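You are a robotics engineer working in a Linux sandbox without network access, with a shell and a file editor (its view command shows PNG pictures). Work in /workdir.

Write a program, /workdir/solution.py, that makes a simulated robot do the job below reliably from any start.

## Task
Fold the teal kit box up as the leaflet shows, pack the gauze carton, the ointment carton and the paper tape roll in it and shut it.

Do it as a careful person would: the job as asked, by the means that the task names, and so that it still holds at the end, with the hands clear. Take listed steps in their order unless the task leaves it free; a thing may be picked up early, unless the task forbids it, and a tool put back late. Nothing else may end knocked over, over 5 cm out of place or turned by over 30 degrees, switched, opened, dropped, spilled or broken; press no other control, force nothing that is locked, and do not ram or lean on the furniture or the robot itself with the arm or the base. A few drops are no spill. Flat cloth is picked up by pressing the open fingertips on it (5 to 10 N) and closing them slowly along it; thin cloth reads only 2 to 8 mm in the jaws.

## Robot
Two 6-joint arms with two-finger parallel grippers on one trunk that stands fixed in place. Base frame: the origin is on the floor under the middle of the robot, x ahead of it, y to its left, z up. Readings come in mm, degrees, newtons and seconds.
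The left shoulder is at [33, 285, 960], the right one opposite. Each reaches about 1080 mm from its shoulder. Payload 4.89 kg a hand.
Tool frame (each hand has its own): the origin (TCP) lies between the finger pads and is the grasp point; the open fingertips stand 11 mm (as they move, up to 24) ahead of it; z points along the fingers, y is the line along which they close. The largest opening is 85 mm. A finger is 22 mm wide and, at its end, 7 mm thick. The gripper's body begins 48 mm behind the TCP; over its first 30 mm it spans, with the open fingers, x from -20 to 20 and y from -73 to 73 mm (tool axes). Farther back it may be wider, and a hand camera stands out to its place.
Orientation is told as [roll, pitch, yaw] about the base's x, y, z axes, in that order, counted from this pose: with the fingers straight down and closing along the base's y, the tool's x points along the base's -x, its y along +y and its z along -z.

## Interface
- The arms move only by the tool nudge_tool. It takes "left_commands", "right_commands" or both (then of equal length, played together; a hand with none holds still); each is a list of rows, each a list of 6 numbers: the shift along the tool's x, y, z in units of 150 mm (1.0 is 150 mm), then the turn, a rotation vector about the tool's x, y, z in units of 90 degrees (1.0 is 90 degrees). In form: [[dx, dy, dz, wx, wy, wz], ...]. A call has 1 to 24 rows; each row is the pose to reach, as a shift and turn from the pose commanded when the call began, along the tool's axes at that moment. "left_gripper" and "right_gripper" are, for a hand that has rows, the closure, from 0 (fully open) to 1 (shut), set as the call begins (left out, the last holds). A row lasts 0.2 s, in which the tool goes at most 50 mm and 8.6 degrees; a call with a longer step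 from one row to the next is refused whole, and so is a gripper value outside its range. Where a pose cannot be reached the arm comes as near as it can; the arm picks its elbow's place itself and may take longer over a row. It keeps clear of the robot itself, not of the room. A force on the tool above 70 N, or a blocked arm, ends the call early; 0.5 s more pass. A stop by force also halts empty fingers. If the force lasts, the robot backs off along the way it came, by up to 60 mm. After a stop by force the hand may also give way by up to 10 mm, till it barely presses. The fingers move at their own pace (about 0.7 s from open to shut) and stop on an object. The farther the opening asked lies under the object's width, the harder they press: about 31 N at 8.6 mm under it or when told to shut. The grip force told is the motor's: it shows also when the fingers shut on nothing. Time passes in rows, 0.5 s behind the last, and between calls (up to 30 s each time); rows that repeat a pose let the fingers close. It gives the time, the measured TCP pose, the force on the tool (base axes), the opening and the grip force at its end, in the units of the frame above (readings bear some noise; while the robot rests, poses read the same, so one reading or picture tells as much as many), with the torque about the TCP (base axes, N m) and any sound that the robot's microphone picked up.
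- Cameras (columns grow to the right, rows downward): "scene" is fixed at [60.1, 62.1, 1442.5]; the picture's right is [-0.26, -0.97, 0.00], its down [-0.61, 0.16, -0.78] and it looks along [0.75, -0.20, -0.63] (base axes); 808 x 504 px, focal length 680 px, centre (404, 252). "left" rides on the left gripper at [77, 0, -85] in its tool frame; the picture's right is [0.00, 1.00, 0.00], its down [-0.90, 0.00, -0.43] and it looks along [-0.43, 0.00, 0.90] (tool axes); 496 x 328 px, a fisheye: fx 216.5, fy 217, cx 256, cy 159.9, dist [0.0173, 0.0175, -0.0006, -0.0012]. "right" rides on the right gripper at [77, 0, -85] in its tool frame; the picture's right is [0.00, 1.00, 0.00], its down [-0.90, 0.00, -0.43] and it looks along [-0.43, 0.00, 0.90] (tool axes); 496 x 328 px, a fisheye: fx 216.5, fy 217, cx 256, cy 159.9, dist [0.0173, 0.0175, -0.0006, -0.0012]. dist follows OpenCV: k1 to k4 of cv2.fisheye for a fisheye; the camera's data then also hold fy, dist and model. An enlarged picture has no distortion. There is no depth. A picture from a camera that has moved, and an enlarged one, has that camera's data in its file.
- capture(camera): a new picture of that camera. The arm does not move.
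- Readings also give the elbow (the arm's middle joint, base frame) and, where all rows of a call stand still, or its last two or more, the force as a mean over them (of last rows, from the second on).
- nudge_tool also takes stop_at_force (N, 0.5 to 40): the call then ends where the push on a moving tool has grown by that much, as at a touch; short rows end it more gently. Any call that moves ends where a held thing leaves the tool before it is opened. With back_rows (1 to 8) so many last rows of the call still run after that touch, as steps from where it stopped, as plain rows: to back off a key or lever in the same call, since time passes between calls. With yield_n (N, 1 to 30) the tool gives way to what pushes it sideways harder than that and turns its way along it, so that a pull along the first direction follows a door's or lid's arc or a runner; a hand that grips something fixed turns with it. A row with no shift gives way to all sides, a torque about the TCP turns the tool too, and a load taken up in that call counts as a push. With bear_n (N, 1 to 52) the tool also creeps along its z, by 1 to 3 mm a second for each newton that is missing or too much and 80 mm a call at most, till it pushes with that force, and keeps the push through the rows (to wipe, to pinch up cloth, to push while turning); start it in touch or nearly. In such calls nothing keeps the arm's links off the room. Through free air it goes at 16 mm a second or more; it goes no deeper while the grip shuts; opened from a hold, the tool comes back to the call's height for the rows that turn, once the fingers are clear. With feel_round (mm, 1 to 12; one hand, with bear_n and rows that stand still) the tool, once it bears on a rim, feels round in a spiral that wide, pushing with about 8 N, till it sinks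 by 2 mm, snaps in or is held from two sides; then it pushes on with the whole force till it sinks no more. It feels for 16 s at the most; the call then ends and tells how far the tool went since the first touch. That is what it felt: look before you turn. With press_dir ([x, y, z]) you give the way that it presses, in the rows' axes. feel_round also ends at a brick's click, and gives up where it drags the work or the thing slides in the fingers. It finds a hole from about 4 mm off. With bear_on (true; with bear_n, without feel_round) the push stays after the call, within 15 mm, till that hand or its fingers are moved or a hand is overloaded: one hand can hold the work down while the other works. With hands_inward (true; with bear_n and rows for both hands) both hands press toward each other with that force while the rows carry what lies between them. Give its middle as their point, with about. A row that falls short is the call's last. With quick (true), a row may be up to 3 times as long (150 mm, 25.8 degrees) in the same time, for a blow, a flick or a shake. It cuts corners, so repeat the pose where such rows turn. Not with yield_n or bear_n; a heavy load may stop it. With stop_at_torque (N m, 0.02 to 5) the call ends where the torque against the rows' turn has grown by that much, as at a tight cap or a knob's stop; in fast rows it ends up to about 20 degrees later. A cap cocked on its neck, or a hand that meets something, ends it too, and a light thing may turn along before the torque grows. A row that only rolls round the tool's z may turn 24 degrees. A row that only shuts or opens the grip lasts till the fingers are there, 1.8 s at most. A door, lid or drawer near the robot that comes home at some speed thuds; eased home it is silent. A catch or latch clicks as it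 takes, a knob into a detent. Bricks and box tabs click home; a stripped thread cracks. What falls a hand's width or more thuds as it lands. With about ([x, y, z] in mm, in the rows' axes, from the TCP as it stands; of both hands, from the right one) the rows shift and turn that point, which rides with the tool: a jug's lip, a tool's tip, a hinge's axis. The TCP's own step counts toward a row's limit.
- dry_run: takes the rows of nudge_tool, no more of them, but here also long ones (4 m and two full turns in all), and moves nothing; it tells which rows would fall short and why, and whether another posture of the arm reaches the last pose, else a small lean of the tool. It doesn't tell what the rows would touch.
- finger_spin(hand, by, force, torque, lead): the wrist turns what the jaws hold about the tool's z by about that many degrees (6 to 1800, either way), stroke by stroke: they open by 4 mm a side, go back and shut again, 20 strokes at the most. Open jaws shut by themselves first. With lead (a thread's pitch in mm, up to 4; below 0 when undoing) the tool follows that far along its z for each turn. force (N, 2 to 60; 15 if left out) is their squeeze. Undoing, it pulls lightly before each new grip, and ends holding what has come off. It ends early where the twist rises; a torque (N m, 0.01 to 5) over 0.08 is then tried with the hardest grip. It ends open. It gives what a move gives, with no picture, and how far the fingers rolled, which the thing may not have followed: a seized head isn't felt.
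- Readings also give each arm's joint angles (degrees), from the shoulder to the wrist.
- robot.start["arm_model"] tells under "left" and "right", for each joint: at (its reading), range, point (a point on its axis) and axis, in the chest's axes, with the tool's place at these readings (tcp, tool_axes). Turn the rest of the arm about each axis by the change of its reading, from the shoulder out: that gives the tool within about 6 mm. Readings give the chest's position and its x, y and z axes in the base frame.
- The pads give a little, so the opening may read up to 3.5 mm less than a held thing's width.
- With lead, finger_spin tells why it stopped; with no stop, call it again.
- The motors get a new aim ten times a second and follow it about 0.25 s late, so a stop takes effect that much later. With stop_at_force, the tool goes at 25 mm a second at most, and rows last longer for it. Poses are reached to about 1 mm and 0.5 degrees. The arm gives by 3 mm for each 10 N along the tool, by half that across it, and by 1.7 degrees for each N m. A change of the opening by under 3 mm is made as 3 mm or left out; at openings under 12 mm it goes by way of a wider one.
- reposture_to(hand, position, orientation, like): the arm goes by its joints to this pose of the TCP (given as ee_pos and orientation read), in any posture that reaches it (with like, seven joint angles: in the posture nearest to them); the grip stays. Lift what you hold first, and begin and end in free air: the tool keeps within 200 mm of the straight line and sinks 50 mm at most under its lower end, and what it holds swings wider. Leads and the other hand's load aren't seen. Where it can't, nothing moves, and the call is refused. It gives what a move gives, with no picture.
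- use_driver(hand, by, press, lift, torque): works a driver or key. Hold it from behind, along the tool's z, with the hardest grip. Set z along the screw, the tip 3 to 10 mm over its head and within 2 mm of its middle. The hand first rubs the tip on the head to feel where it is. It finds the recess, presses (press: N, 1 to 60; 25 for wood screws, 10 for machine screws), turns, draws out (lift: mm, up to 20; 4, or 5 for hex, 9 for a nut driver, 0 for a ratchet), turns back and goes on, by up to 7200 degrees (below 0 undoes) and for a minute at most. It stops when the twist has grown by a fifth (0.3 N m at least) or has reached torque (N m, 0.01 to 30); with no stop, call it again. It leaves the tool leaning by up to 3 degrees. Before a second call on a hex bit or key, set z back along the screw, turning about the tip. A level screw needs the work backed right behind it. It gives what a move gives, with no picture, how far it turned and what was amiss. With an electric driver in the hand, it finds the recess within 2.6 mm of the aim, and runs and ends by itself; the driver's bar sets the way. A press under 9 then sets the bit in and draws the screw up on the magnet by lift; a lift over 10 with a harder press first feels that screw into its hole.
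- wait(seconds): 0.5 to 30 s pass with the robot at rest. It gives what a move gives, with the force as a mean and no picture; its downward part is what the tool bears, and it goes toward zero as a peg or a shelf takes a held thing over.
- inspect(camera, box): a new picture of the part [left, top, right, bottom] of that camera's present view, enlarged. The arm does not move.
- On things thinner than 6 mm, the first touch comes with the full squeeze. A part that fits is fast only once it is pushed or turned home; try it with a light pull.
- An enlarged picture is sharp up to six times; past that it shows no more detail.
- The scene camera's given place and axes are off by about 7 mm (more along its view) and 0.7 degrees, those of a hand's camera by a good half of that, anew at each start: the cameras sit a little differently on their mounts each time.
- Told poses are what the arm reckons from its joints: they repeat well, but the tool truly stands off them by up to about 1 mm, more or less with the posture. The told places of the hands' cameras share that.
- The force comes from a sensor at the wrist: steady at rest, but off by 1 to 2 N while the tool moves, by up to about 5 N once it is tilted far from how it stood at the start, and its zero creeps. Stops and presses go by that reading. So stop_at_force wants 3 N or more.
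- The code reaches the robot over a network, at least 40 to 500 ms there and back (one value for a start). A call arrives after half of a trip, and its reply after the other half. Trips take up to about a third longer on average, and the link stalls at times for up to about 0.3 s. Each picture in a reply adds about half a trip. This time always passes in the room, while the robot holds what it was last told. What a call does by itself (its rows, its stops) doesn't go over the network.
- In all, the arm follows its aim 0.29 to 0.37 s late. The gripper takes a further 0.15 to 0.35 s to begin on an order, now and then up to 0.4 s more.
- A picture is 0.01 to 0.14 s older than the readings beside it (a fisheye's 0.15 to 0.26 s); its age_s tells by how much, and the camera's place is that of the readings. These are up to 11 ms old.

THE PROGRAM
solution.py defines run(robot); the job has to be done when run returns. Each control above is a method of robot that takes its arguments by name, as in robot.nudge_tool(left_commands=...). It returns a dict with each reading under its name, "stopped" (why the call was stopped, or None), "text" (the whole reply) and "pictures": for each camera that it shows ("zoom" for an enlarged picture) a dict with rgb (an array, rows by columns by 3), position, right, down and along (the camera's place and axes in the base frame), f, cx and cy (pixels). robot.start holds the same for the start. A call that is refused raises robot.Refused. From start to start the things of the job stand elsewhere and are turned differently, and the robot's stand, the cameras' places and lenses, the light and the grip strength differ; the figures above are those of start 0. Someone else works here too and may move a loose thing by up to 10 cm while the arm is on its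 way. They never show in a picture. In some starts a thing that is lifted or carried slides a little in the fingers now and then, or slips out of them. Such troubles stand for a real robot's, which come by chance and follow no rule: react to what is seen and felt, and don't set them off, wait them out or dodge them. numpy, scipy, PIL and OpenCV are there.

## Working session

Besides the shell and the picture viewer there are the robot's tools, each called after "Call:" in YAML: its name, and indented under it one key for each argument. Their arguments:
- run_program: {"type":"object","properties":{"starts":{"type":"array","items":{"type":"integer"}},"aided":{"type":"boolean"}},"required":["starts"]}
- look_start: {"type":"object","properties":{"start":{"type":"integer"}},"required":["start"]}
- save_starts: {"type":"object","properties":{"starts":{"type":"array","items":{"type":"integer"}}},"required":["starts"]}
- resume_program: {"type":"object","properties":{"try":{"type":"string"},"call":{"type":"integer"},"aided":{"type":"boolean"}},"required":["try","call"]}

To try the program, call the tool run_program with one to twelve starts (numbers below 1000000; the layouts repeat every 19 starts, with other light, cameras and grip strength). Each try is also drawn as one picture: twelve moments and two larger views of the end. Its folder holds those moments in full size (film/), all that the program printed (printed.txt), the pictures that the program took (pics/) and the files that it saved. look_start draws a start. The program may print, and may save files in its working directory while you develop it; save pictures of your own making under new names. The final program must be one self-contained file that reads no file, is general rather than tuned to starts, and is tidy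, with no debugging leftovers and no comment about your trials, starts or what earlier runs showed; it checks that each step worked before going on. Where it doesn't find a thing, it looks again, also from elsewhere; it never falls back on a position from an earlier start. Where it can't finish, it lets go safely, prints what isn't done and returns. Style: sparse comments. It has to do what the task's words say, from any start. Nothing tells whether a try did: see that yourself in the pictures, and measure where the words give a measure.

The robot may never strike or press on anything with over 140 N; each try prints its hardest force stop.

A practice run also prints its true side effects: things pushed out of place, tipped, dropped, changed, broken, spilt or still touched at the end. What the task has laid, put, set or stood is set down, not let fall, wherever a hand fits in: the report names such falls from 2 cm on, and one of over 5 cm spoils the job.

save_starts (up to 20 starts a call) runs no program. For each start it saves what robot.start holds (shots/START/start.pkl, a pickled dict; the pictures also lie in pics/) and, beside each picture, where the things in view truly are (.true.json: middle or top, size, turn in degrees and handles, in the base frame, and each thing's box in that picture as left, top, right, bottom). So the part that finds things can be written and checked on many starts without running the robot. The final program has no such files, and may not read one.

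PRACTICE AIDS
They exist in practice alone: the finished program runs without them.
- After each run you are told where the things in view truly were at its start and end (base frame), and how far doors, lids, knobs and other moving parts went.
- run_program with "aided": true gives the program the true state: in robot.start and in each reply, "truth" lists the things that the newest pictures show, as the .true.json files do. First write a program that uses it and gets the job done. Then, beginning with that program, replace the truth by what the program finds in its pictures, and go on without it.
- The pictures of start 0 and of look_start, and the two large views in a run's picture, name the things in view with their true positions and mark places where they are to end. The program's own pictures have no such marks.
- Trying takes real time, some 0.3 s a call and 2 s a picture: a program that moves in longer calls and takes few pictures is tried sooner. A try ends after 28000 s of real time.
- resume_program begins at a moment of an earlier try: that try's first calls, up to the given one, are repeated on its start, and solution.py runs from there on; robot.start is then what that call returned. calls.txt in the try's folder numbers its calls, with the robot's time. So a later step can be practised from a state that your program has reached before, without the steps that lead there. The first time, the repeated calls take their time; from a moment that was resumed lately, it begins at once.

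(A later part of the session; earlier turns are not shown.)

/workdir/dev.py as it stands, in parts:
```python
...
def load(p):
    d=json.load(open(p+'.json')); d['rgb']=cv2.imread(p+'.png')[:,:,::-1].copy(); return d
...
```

View /tmp/a.png

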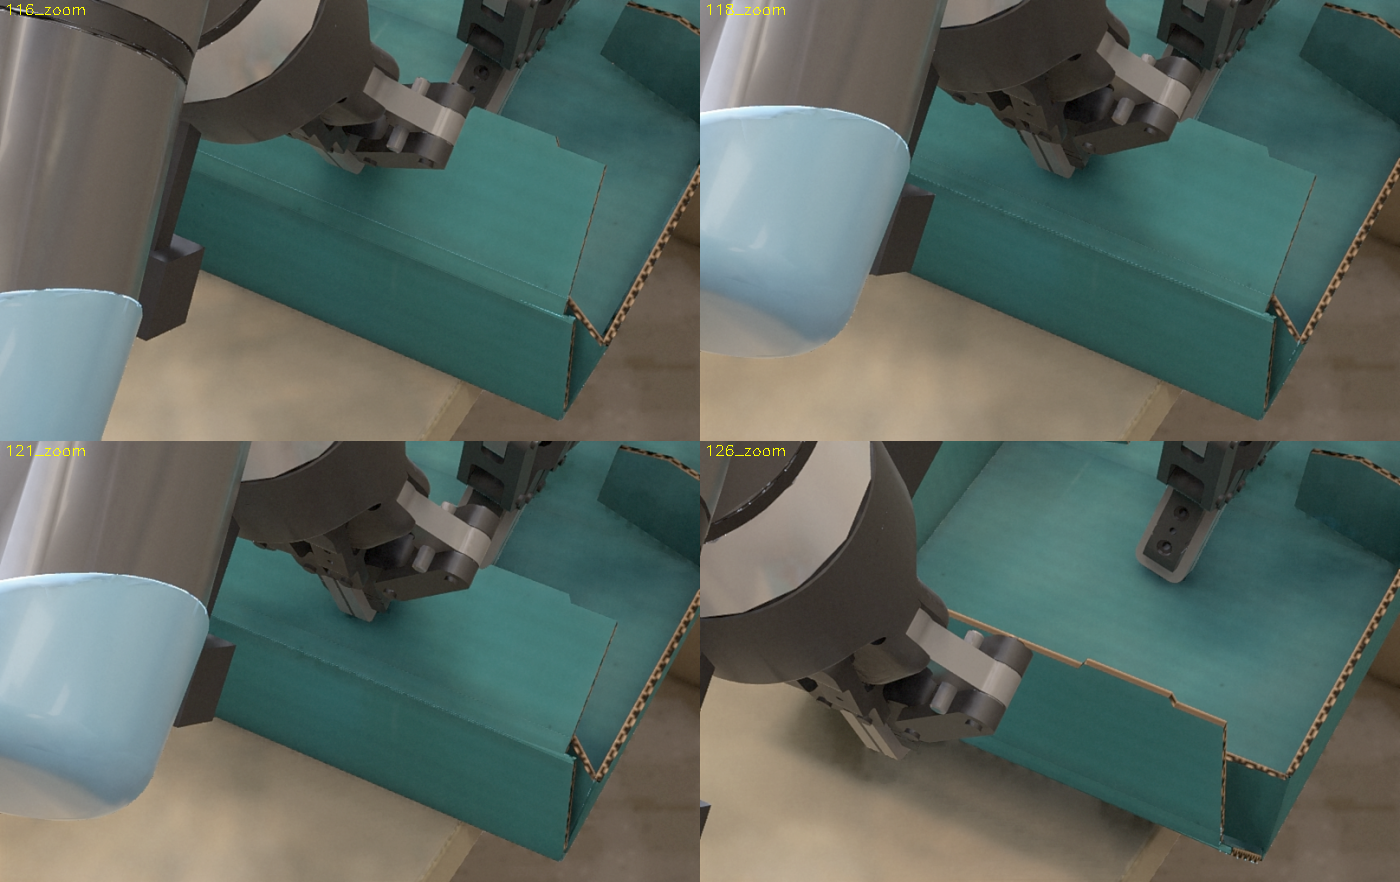

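```bash
cd /workdir; ls; cat lib0.py; ls exp; cat exp/e3.py
```

```text
dev.py
exp
geo.py
kin.py
lib0.py
mont.py
pics
runs
shots
solution.py
start0
import numpy as np, cv2
from scipy.spatial.transform import Rotation as Rot
R0=np.diag([-1.,1,-1])
def rv(v): return Rot.from_rotvec(np.radians(v)).as_matrix()
def rz(a): return rv([0,0,a])
def ang(A,B): return np.degrees(Rot.from_matrix(A.T@B).magnitude())
np.set_printoptions(suppress=True,linewidth=200)
class Bot:
    def __init__(s,robot):
        s.r=robot; s.last=robot.start; s.T={}; s.cmd={}; s.n=0; s.sc=None
        s.take(robot.start)
        for h in ('left','right'): s.cmd[h]=s.pose(h)
    def take(s,d):
        if 'left_ee_pos' in d: s.last=d
        t=d.get('truth')
        if t:
            if isinstance(t,dict): t=t.get('things',t)
            for x in t: s.T[x['name']]=x
        return d
    def pose(s,h):
        return np.array(s.last[h+'_ee_pos'],float),Rot.from_euler('xyz',s.last[h+'_orientation'],degrees=True).as_matrix()@R0
    def force(s,h): return np.array(s.last[h+'_force'],float)
    def go(s,left=None,right=None,lg=None,rg=None,step=40,turn=8,hold=0,**kw):
        W={h:(w if isinstance(w,list) else [w]) for h,w in (('left',left),('right',right)) if w is not None}
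        for h,g in (('left',lg),('right',rg)):
            if g is not None and h not in W: W[h]=[s.cmd[h]]
        n=max(len(w) for w in W.values())
        P={h:[] for h in W}; cur={h:s.cmd[h] for h in W}
        for i in range(n):
            tg={h:W[h][min(i,len(W[h])-1)] for h in W}
            k=max(1,max(int(np.ceil(max(np.linalg.norm(tg[h][0]-cur[h][0])/step,ang(cur[h][1],tg[h][1])/turn)-1e-6)) for h in W))
            for h in W:
                w=Rot.from_matrix(cur[h][1].T@tg[h][1]).as_rotvec()
                for j in range(1,k+1):
                    P[h].append((cur[h][0]+(tg[h][0]-cur[h][0])*j/k,cur[h][1]@Rot.from_rotvec(w*j/k).as_matrix()))
            cur=tg
        for h in W: P[h]+=[P[h][-1]]*hold
        N=len(next(iter(P.values())))
        for a in range(0,N,24):
            args=dict(kw)
            for h in W:
                p,R=s.cmd[h]
                args[h+'_commands']=[list(R.T@(q-p)/150)+list(np.degrees(Rot.from_matrix(R.T@Q).as_rotvec())/90) for q,Q in P[h][a:a+24]]
                g=lg if h=='left' else rg
                if g is not None and a==0: args[h+'_gripper']=float(g)
            d=s.take(s.r.nudge_tool(**args)); s.n+=1
            for h in W: s.cmd[h]=P[h][a:a+24][-1]
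            if d['stopped']:
                print('  stopped:',d['stopped'][:70])
                for h in W: s.cmd[h]=s.pose(h)
                if 'left the tool' in d['stopped'] and not kw:
                    return s.go(**{h:W[h][-1] for h in W},step=step,turn=turn,hold=hold)
                break
        for h in W:
            e=np.linalg.norm(s.pose(h)[0]-s.cmd[h][0]); ea=ang(s.pose(h)[1],s.cmd[h][1])
            if (e>6 or ea>3) and np.linalg.norm(s.force(h))<8: print('  off',h,round(e,1),round(ea,1),[l for l in d['text'].split('\n') if not l.startswith(("left_","right_","chest","time","left joints","right joints"))])
        return d
    def cap(s,cam='scene'): return s.take(s.r.capture(camera=cam))
    def zoom(s,P,w=200,cam='scene'):
        c=s.sc=s.sc or s.r.start['pictures'].get('scene') or s.cap()['pictures']['scene']
        Q=np.array(P)-np.array(c['position']); z=Q@np.array(c['along'])
        u=c['cx']+c['f']*(Q@np.array(c['right']))/z; v=c['cy']+c['f']*(Q@np.array(c['down']))/z
        r=w*c['f']/z
        return s.take(s.r.inspect(camera='scene',box=[int(max(0,u-r)),int(max(0,v-r*.62)),int(min(808,u+r)),int(min(504,v+r*.62))]))
    def angles(s):
        return ' '.join(f"{''.join(w[0] for w in n.split()[3:]) if n!='teal kit box lid' else 'lid'}={t['now']:.0f}" for n,t in sorted(s.T.items()) if 'now' in t and abs(t['now'])>0.5)+f" box {s.T['teal kit box']['centre']} {s.T['teal kit box']['yaw']} t{s.T['teal kit box']['tilt']}"
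class Frame:
    def __init__(s,b,o,yaw): s.b=b; s.o=np.array([o[0],o[1],740.]); s.B=rz(yaw)
    def W(s,p,R,off=(0,0,24)):
        "pose with the tool point off at box point p; R in box axes"
        R=s.B@R; return (s.o+s.B@np.array(p,float)-R@np.array(off,float),R)
    def F(s,h): return (s.B.T@s.b.force(h)).round(1)
    def L(s,h,off=(0,0,24)): p,R=s.b.pose(h); return (s.B.T@(p+R@np.array(off,float)-s.o)).round(1)
    def rep(s,t='',off=(0,0,24)): print(t,'R',s.L('right',off),s.F('right'),'L',s.L('left'),s.F('left'))
    def see(s,p=(0,0,0),w=200): s.b.zoom(s.o+s.B@np.array(p,float),w); print('    ',s.b.angles())
def ori(spin,lx=0,ly=0):
    "spin 0: camera to box -x; lx, ly: the wrist leans toward box +x, +y"
    return rv([-ly,lx,0])@rz(spin)@R0
def boxf(b):
    t=b.T['teal kit box']; return Frame(b,t['centre'],t['yaw'])
def arc_pose(f,sg,th,lean,ly=0,y=0,s=16,hx=91.5,L=48):
    "closed finger, narrow side, under a flap hinged at x=sg*hx"
    a=np.radians(th); ph=np.radians(90-lean)
    e=np.array([np.cos(a),np.sin(a)]); n=np.array([np.sin(a),-np.cos(a)])
    p=(L*e-s*np.array([np.cos(ph),np.sin(ph)]) if a<ph else (L-s)*e)+1.4*n+[hx,1.4]
    R=rv([0,sg*lean,0])@rv([-ly,0,0])@rz(180 if sg>0 else 0)@R0
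    return f.W((sg*p[0],y,p[1]),R,(-11,0,24))
def ear_pose(f,sx,sy,th,lx=0,ly=0,r=38,z=14,wall=84):
    "closed finger on the outer face of an ear"
    a=np.radians(th); hx=91.5+26*np.cos(np.radians(wall))
    e=np.array([-np.sin(a),np.cos(a)]); n=np.array([np.cos(a),np.sin(a)])
    p=np.array([hx,70.7])+r*e+n*(1.4+11*abs(n[0])+7*abs(n[1]))
    return f.W((sx*p[0],sy*p[1],z),ori(180 if sx>0 else 0,lx,ly))

def fr_pose(f,p,lean,x,lx=0):
    "closed finger, narrow side facing +y, its tip edge at (y,z)=p, wrist leaning to -y"
    return f.W((x,p[0],p[1]),rv([lean,0,0])@rv([0,lx,0])@rz(90)@R0,(-11,0,24))
def fr_arc(th,lean,L=100,s=16):
    a=np.radians(th); ph=np.radians(90-lean)
    e=np.array([np.cos(a),np.sin(a)]); n=np.array([np.sin(a),-np.cos(a)])
    p=(L*e-s*np.array([np.cos(ph),np.sin(ph)]) if a<ph else (L-s)*e)+1.4*n+[74,1.4]
    return (-p[0],p[1])
def up(b,h,d=70): p,R=b.cmd[h]; return (p+[0,0,d],R)
e1.py
e2.py
e3.py
def run(robot):
    b=Bot(robot); f=Frame(b,(659,-90),-132)
    def S(t): f.rep(t); f.see((0,-60,30),130)
    def P(be,r=36):
        a=np.radians(be); e=np.array([np.sin(a),np.cos(a)]); n=np.array([-np.cos(a),np.sin(a)])
        h=np.array([-74,49.4])+7*np.array([np.sin(a*.55),np.cos(a*.55)])
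        return fr_pose(f,h+r*e+1.4*n,float(np.interp(be,[0,90],[45,20])),0)
    b.go(left=P(0),step=10); S('up')
    c=0
    for be in (30,60,90,115):
        b.go(left=[P(t) for t in np.linspace(c,be,7)]); S(be); c=be
    b.take(robot.wait(seconds=10))
    b.go(left=[P(t) for t in np.linspace(c,30,7)]); b.go(left=fr_pose(f,(-140,110),20,0)); S('back')
```

```bash
cd /workdir; cat geo.py kin.py dev.py mont.py; ls tries* 2>/dev/null | head -40; cat exp/e1.py exp/e2.py 2>/dev/null | head -200
```

```text
import json,numpy as np,collections
D=collections.defaultdict(lambda: collections.defaultdict(list))
for i in range(19):
    T={}
    for c in ['left','right','scene']:
        for t in json.load(open(f'shots/{i}/pics/000_{c}.true.json'))['things']: T[t['name']]=t
    b=T['teal kit box'];a=np.radians(b['yaw']);R=np.array([[np.cos(a),-np.sin(a),0],[np.sin(a),np.cos(a),0],[0,0,1]]);o=np.array(b['centre'])
    for n,t in T.items():
        if n.startswith('teal'):
            for k in ['centre','pivot','top']:
                if k in t: D[n][k].append(R.T@(np.array(t[k])-o))
            if 'axis' in t: D[n]['axis'].append(R.T@np.array(t['axis']))
            if 'handles' in t: D[n]['h'].append(R.T@(np.array(t['handles'][0])-o))
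    if 'leaflet' in T:
        l=T['leaflet']; a=np.radians(l['yaw']);Rl=np.array([[np.cos(a),-np.sin(a),0],[np.sin(a),np.cos(a),0],[0,0,1]]);ol=np.array(l['centre'])
        print(i,l['centre'],l['size'],l['yaw'],l['tilt'],l['foot_top_z'],'box in leaflet',(Rl.T@(o-ol)).round()[:2],(b['yaw']-l['yaw']+180)%360-180,[(Rl.T@(np.array(T[n]['centre'])-ol)).round()[:2] for n in ['gauze carton','ointment carton','paper tape roll'] if n in T])
for n in D:
    print(n,{k:np.mean(v,0).round(1).tolist() for k,v in D[n].items()})
import numpy as np,pickle
from scipy.spatial.transform import Rotation as Rot
d=pickle.load(open('shots/0/start.pkl','rb'))
np.set_printoptions(suppress=True,precision=2,linewidth=200)
for h in ('left','right'):
    m=d['arm_model'][h]; idx=[0,1,3,4,5,6]
    P=np.array(m['point'])[idx]; A=np.array(m['axis'])[idx]; q=np.array(m['at'])[idx]; tcp=np.array(m['tcp']); R=np.array(m['tool_axes']).T
    for i in range(6):
        Q=Rot.from_rotvec(-np.radians(q[i])*A[i]/np.linalg.norm(A[i])).as_matrix()
        P[i+1:]=(P[i+1:]-P[i])@Q.T+P[i]; A[i+1:]=A[i+1:]@Q.T; tcp=Q@(tcp-P[i])+P[i]; R=Q@R
    print(h);print(np.hstack([P,A]));print(tcp);print(R)
import json,numpy as np,cv2
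def load(p):
    d=json.load(open(p+'.json')); d['rgb']=cv2.imread(p+'.png')[:,:,::-1].copy(); return d
def proj(c,P):
    P=np.asarray(P,float)-np.array(c['position'])
    x=P@np.array(c['right']);y=P@np.array(c['down']);z=P@np.array(c['along'])
    if c.get('model')=='fisheye':
        r=np.hypot(x,y)+1e-9;t=np.arctan2(r,z);k=c['dist']
        td=t*(1+k[0]*t**2+k[1]*t**4+k[2]*t**6+k[3]*t**8)
        return np.stack([c['cx']+c['f']*td*x/r,c['cy']+c['fy']*td*y/r],-1)
    return np.stack([c['cx']+c['f']*x/z,c['cy']+c.get('fy',c['f'])*y/z],-1)
def rect(c,o,yaw,xr,yr,s,z):
    xs=np.arange(xr[0],xr[1],1/s);ys=np.arange(yr[1],yr[0],-1/s)
    X,Y=np.meshgrid(xs,ys);a=np.radians(yaw)
    P=np.stack([o[0]+X*np.cos(a)-Y*np.sin(a),o[1]+X*np.sin(a)+Y*np.cos(a),0*X+z],-1)
    uv=(proj(c,P)-0.5).astype(np.float32)
    return cv2.remap(c['rgb'],uv[...,0],uv[...,1],cv2.INTER_LINEAR)
import sys,cv2,glob,numpy as np
# usage: mont.py run cols width idx...   (idx of files in pics/, or 'f' for film)
run=glob.glob(f'runs/{sys.argv[1]}*')[0]; cols=int(sys.argv[2]); w=int(sys.argv[3]); sel=sys.argv[4:]
fs=sorted(glob.glob(run+'/pics/*.png'))
if sel and sel[0]=='f': fs=sorted(glob.glob(run+'/film/*.png')); sel=sel[1:]
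elif sel and sel[0] in('zoom','left','right','scene'): fs=[f for f in fs if sel[0] in f.split('/')[-1]]; sel=sel[1:]
if sel:
    out=[]
    for s in sel:
        out+= fs[slice(*[int(x) if x else None for x in s.split(':')])] if ':' in s else [fs[int(s)]]
    fs=out
I=[]
for f in fs:
    im=cv2.imread(f); im=cv2.resize(im,(w,int(w*.63)),interpolation=cv2.INTER_AREA)
    im=(255*(im/255.)**0.7).astype(np.uint8)
    cv2.putText(im,f.split('/')[-1][:-4],(4,14),0,.5,(0,255,255),1); I.append(im)
while len(I)%cols: I.append(I[0]*0)
cv2.imwrite('/tmp/a.png',np.vstack([np.hstack(I[k:k+cols]) for k in range(0,len(I),cols)]))
def run(robot):
    b=Bot(robot)
    print(type(robot.start['truth']), [m for m in dir(robot) if not m.startswith('_')])
    t=b.T['teal kit box']; o=np.array([*t['centre'][:2],740.]); B=rz(t['yaw'])
    def W(x,y,z,R): return (o+B@np.array([x,y,z])-24*R[:,2],R)
    def F(h): return (B.T@b.force(h)).round(1)
    def L(h): p,R=b.pose(h); return (B.T@(p+24*R[:,2]-o)).round(1)
    # right: fingers close along box y, pushes with its narrow side
    RR=B@rz(180)@R0
    RL=B@rv([0,-25,0])@rv([20,0,0])@rz(180)@R0
    d=b.go(left=W(-40,-30,150,RL),right=W(160,0,150,RR),lg=1,rg=1)
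    print(d['text'],d.keys(),d['pictures'].keys())
    b.go(left=W(-40,-30,15,RL),right=W(160,0,15,RR))
    d=b.go(right=W(160,0,-10,RR),stop_at_force=4,step=3); print(d['text']); print(L('right'),F('right'))
    d=b.go(left=W(-40,-30,-10,RL),stop_at_force=10,step=3); print(L('left'),F('left'))
    d=b.take(robot.wait(seconds=1)); print(d['text'],L('right'),F('right'),L('left'),F('left'))
    b.zoom(o,250); print(b.angles())
def run(robot):
    b=Bot(robot); f=Frame(b,(707,-50),-130)
    b.cmd['left']=b.pose('left')
    def S(t): f.rep(t,off); f.see((60,0,0),120)
    off=(-11,0,24)
    def P(th,r=36): 
        lean=float(np.interp(th,[60,120,180],[45,30,20]))
        a=np.radians(th); return f.W((91.5+r*np.cos(a)+1.4*np.sin(a),0,1.4+r*np.sin(a)-1.4*np.cos(a)),ori(180,lean),off)
    cur=30
    for th,w in ((90,0),(90,10),(110,0),(130,0),(150,0),(170,0),(170,10),(185,0)):
        b.go(right=[P(t) for t in np.linspace(cur,th,10)],hold=2); S(th)
        if w: b.take(robot.wait(seconds=w)); S('held')
        cur=th*0.4
        b.go(right=[P(t) for t in np.linspace(th,cur,10)],hold=2); S('back')
    b.take(robot.wait(seconds=30)); S('later')
```

View /workdir/start0/pics/000_scene.png

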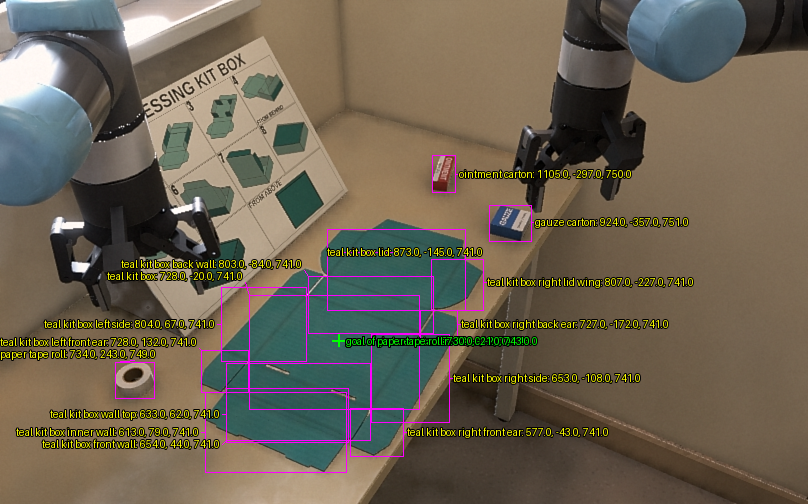

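```bash
cd /workdir; ls runs runs/017*; ls pics; python3 mont.py 017 2 800 zoom 0:8; python3 -c "
import json
for t in json.load(open('shots/0/pics/000_scene.true.json'))['things']: print(t)
"
```

```text
runs:
002_start3
003_start0
004_start0
005_start0
006_start0
007_start0
008_start0
009_start0
010_start0
011_start0
012_start0
013_start0
014_start0
015_start0
016_start0
017_start0

runs/017_start0:
calls.txt
film
film.png
pics
printed.txt
solution.py
{'name': 'teal kit box', 'centre': [728.0, -20.0, 741.0], 'size': [183.0, 148.0, 3.0], 'yaw': -131.0, 'tilt': 0, 'foot_top_z': [740.0, 743.0], 'box': [249, 295, 419, 409]}
{'name': 'gauze carton', 'centre': [924.0, -357.0, 751.0], 'size': [58.0, 55.0, 22.0], 'yaw': -38.0, 'tilt': 0, 'foot_top_z': [740.0, 762.0], 'box': [489, 205, 531, 241]}
{'name': 'teal kit box inside', 'top': [730.0, -21.0, 743.0], 'size': [156.0, 111.0], 'yaw': -131.0}
{'name': 'ointment carton', 'centre': [1105.0, -297.0, 750.0], 'size': [92.0, 28.0, 21.0], 'yaw': 153.0, 'tilt': 0, 'foot_top_z': [740.0, 761.0], 'box': [432, 155, 455, 192]}
{'name': 'paper tape roll', 'centre': [734.0, 243.0, 749.0], 'size': [44.0, 44.0, 19.0], 'yaw': -72.0, 'tilt': 0, 'foot_top_z': [740.0, 759.0], 'box': [115, 362, 154, 398]}
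{'name': 'teal kit box inner wall', 'centre': [613.0, 79.0, 741.0], 'handles': [[601.0, 89.0, 741.0]], 'moves': 'turns', 'axis': [0.65, 0.76, 0.0], 'pivot': [631.0, 64.0, 741.0], 'now': 0.0, 'shut_open': [90.0, 0.0], 'box': [205, 392, 346, 472]}
{'name': 'teal kit box left front ear', 'centre': [728.0, 132.0, 741.0], 'handles': [[704.0, 140.0, 741.0]], 'moves': 'turns', 'axis': [0.65, 0.76, 0.0], 'pivot': [751.0, 114.0, 741.0], 'now': -0.0, 'shut_open': [90.0, 0.0], 'box': [201, 350, 248, 392]}
{'name': 'teal kit box wall top', 'centre': [633.0, 62.0, 741.0], 'moves': 'turns', 'axis': [0.65, 0.76, 0.0], 'pivot': [636.0, 59.0, 741.0], 'now': -0.0, 'shut_open': [90.0, 0.0], 'box': [226, 388, 348, 442]}
{'name': 'teal kit box front wall', 'centre': [654.0, 44.0, 741.0], 'moves': 'turns', 'axis': [0.65, 0.76, 0.0], 'pivot': [672.0, 28.0, 741.0], 'now': -0.0, 'shut_open': [90.0, 0.0], 'box': [226, 363, 370, 440]}
{'name': 'teal kit box right back ear', 'centre': [727.0, -172.0, 741.0], 'handles': [[745.0, -182.0, 741.0]], 'moves': 'turns', 'axis': [-0.65, -0.76, 0.0], 'pivot': [706.0, -155.0, 741.0], 'now': 0.0, 'shut_open': [90.0, 0.0], 'box': [420, 310, 457, 344]}
{'name': 'teal kit box right lid wing', 'centre': [807.0, -227.0, 741.0], 'handles': [[806.0, -244.0, 741.0]], 'moves': 'turns', 'axis': [-0.76, 0.65, 0.0], 'pivot': [817.0, -211.0, 741.0], 'now': 0.0, 'shut_open': [90.0, 0.0], 'box': [431, 259, 483, 310]}
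{'name': 'teal kit box left side', 'centre': [804.0, 67.0, 741.0], 'moves': 'turns', 'axis': [0.76, -0.65, 0.0], 'pivot': [788.0, 49.0, 741.0], 'now': 0.0, 'shut_open': [90.0, 0.0], 'box': [221, 287, 306, 361]}
{'name': 'teal kit box right side', 'centre': [653.0, -108.0, 741.0], 'moves': 'turns', 'axis': [-0.76, 0.65, 0.0], 'pivot': [669.0, -90.0, 741.0], 'now': 0.0, 'shut_open': [90.0, 0.0], 'box': [371, 334, 449, 422]}
{'name': 'teal kit box right front ear', 'centre': [577.0, -43.0, 741.0], 'handles': [[563.0, -25.0, 741.0]], 'moves': 'turns', 'axis': [0.65, 0.76, 0.0], 'pivot': [599.0, -62.0, 741.0], 'now': -0.0, 'shut_open': [90.0, 0.0], 'box': [350, 408, 403, 456]}
{'name': 'teal kit box back wall', 'centre': [803.0, -84.0, 741.0], 'moves': 'turns', 'axis': [-0.65, -0.76, 0.0], 'pivot': [785.0, -69.0, 741.0], 'now': -0.0, 'shut_open': [90.0, 0.0], 'box': [308, 276, 433, 333]}
{'name': 'teal kit box lid', 'centre': [873.0, -145.0, 741.0], 'moves': 'turns', 'axis': [-0.65, -0.76, 0.0], 'pivot': [821.0, -100.0, 741.0], 'now': 0.0, 'shut_open': [90.0, 0.0], 'box': [327, 229, 465, 310]}
```

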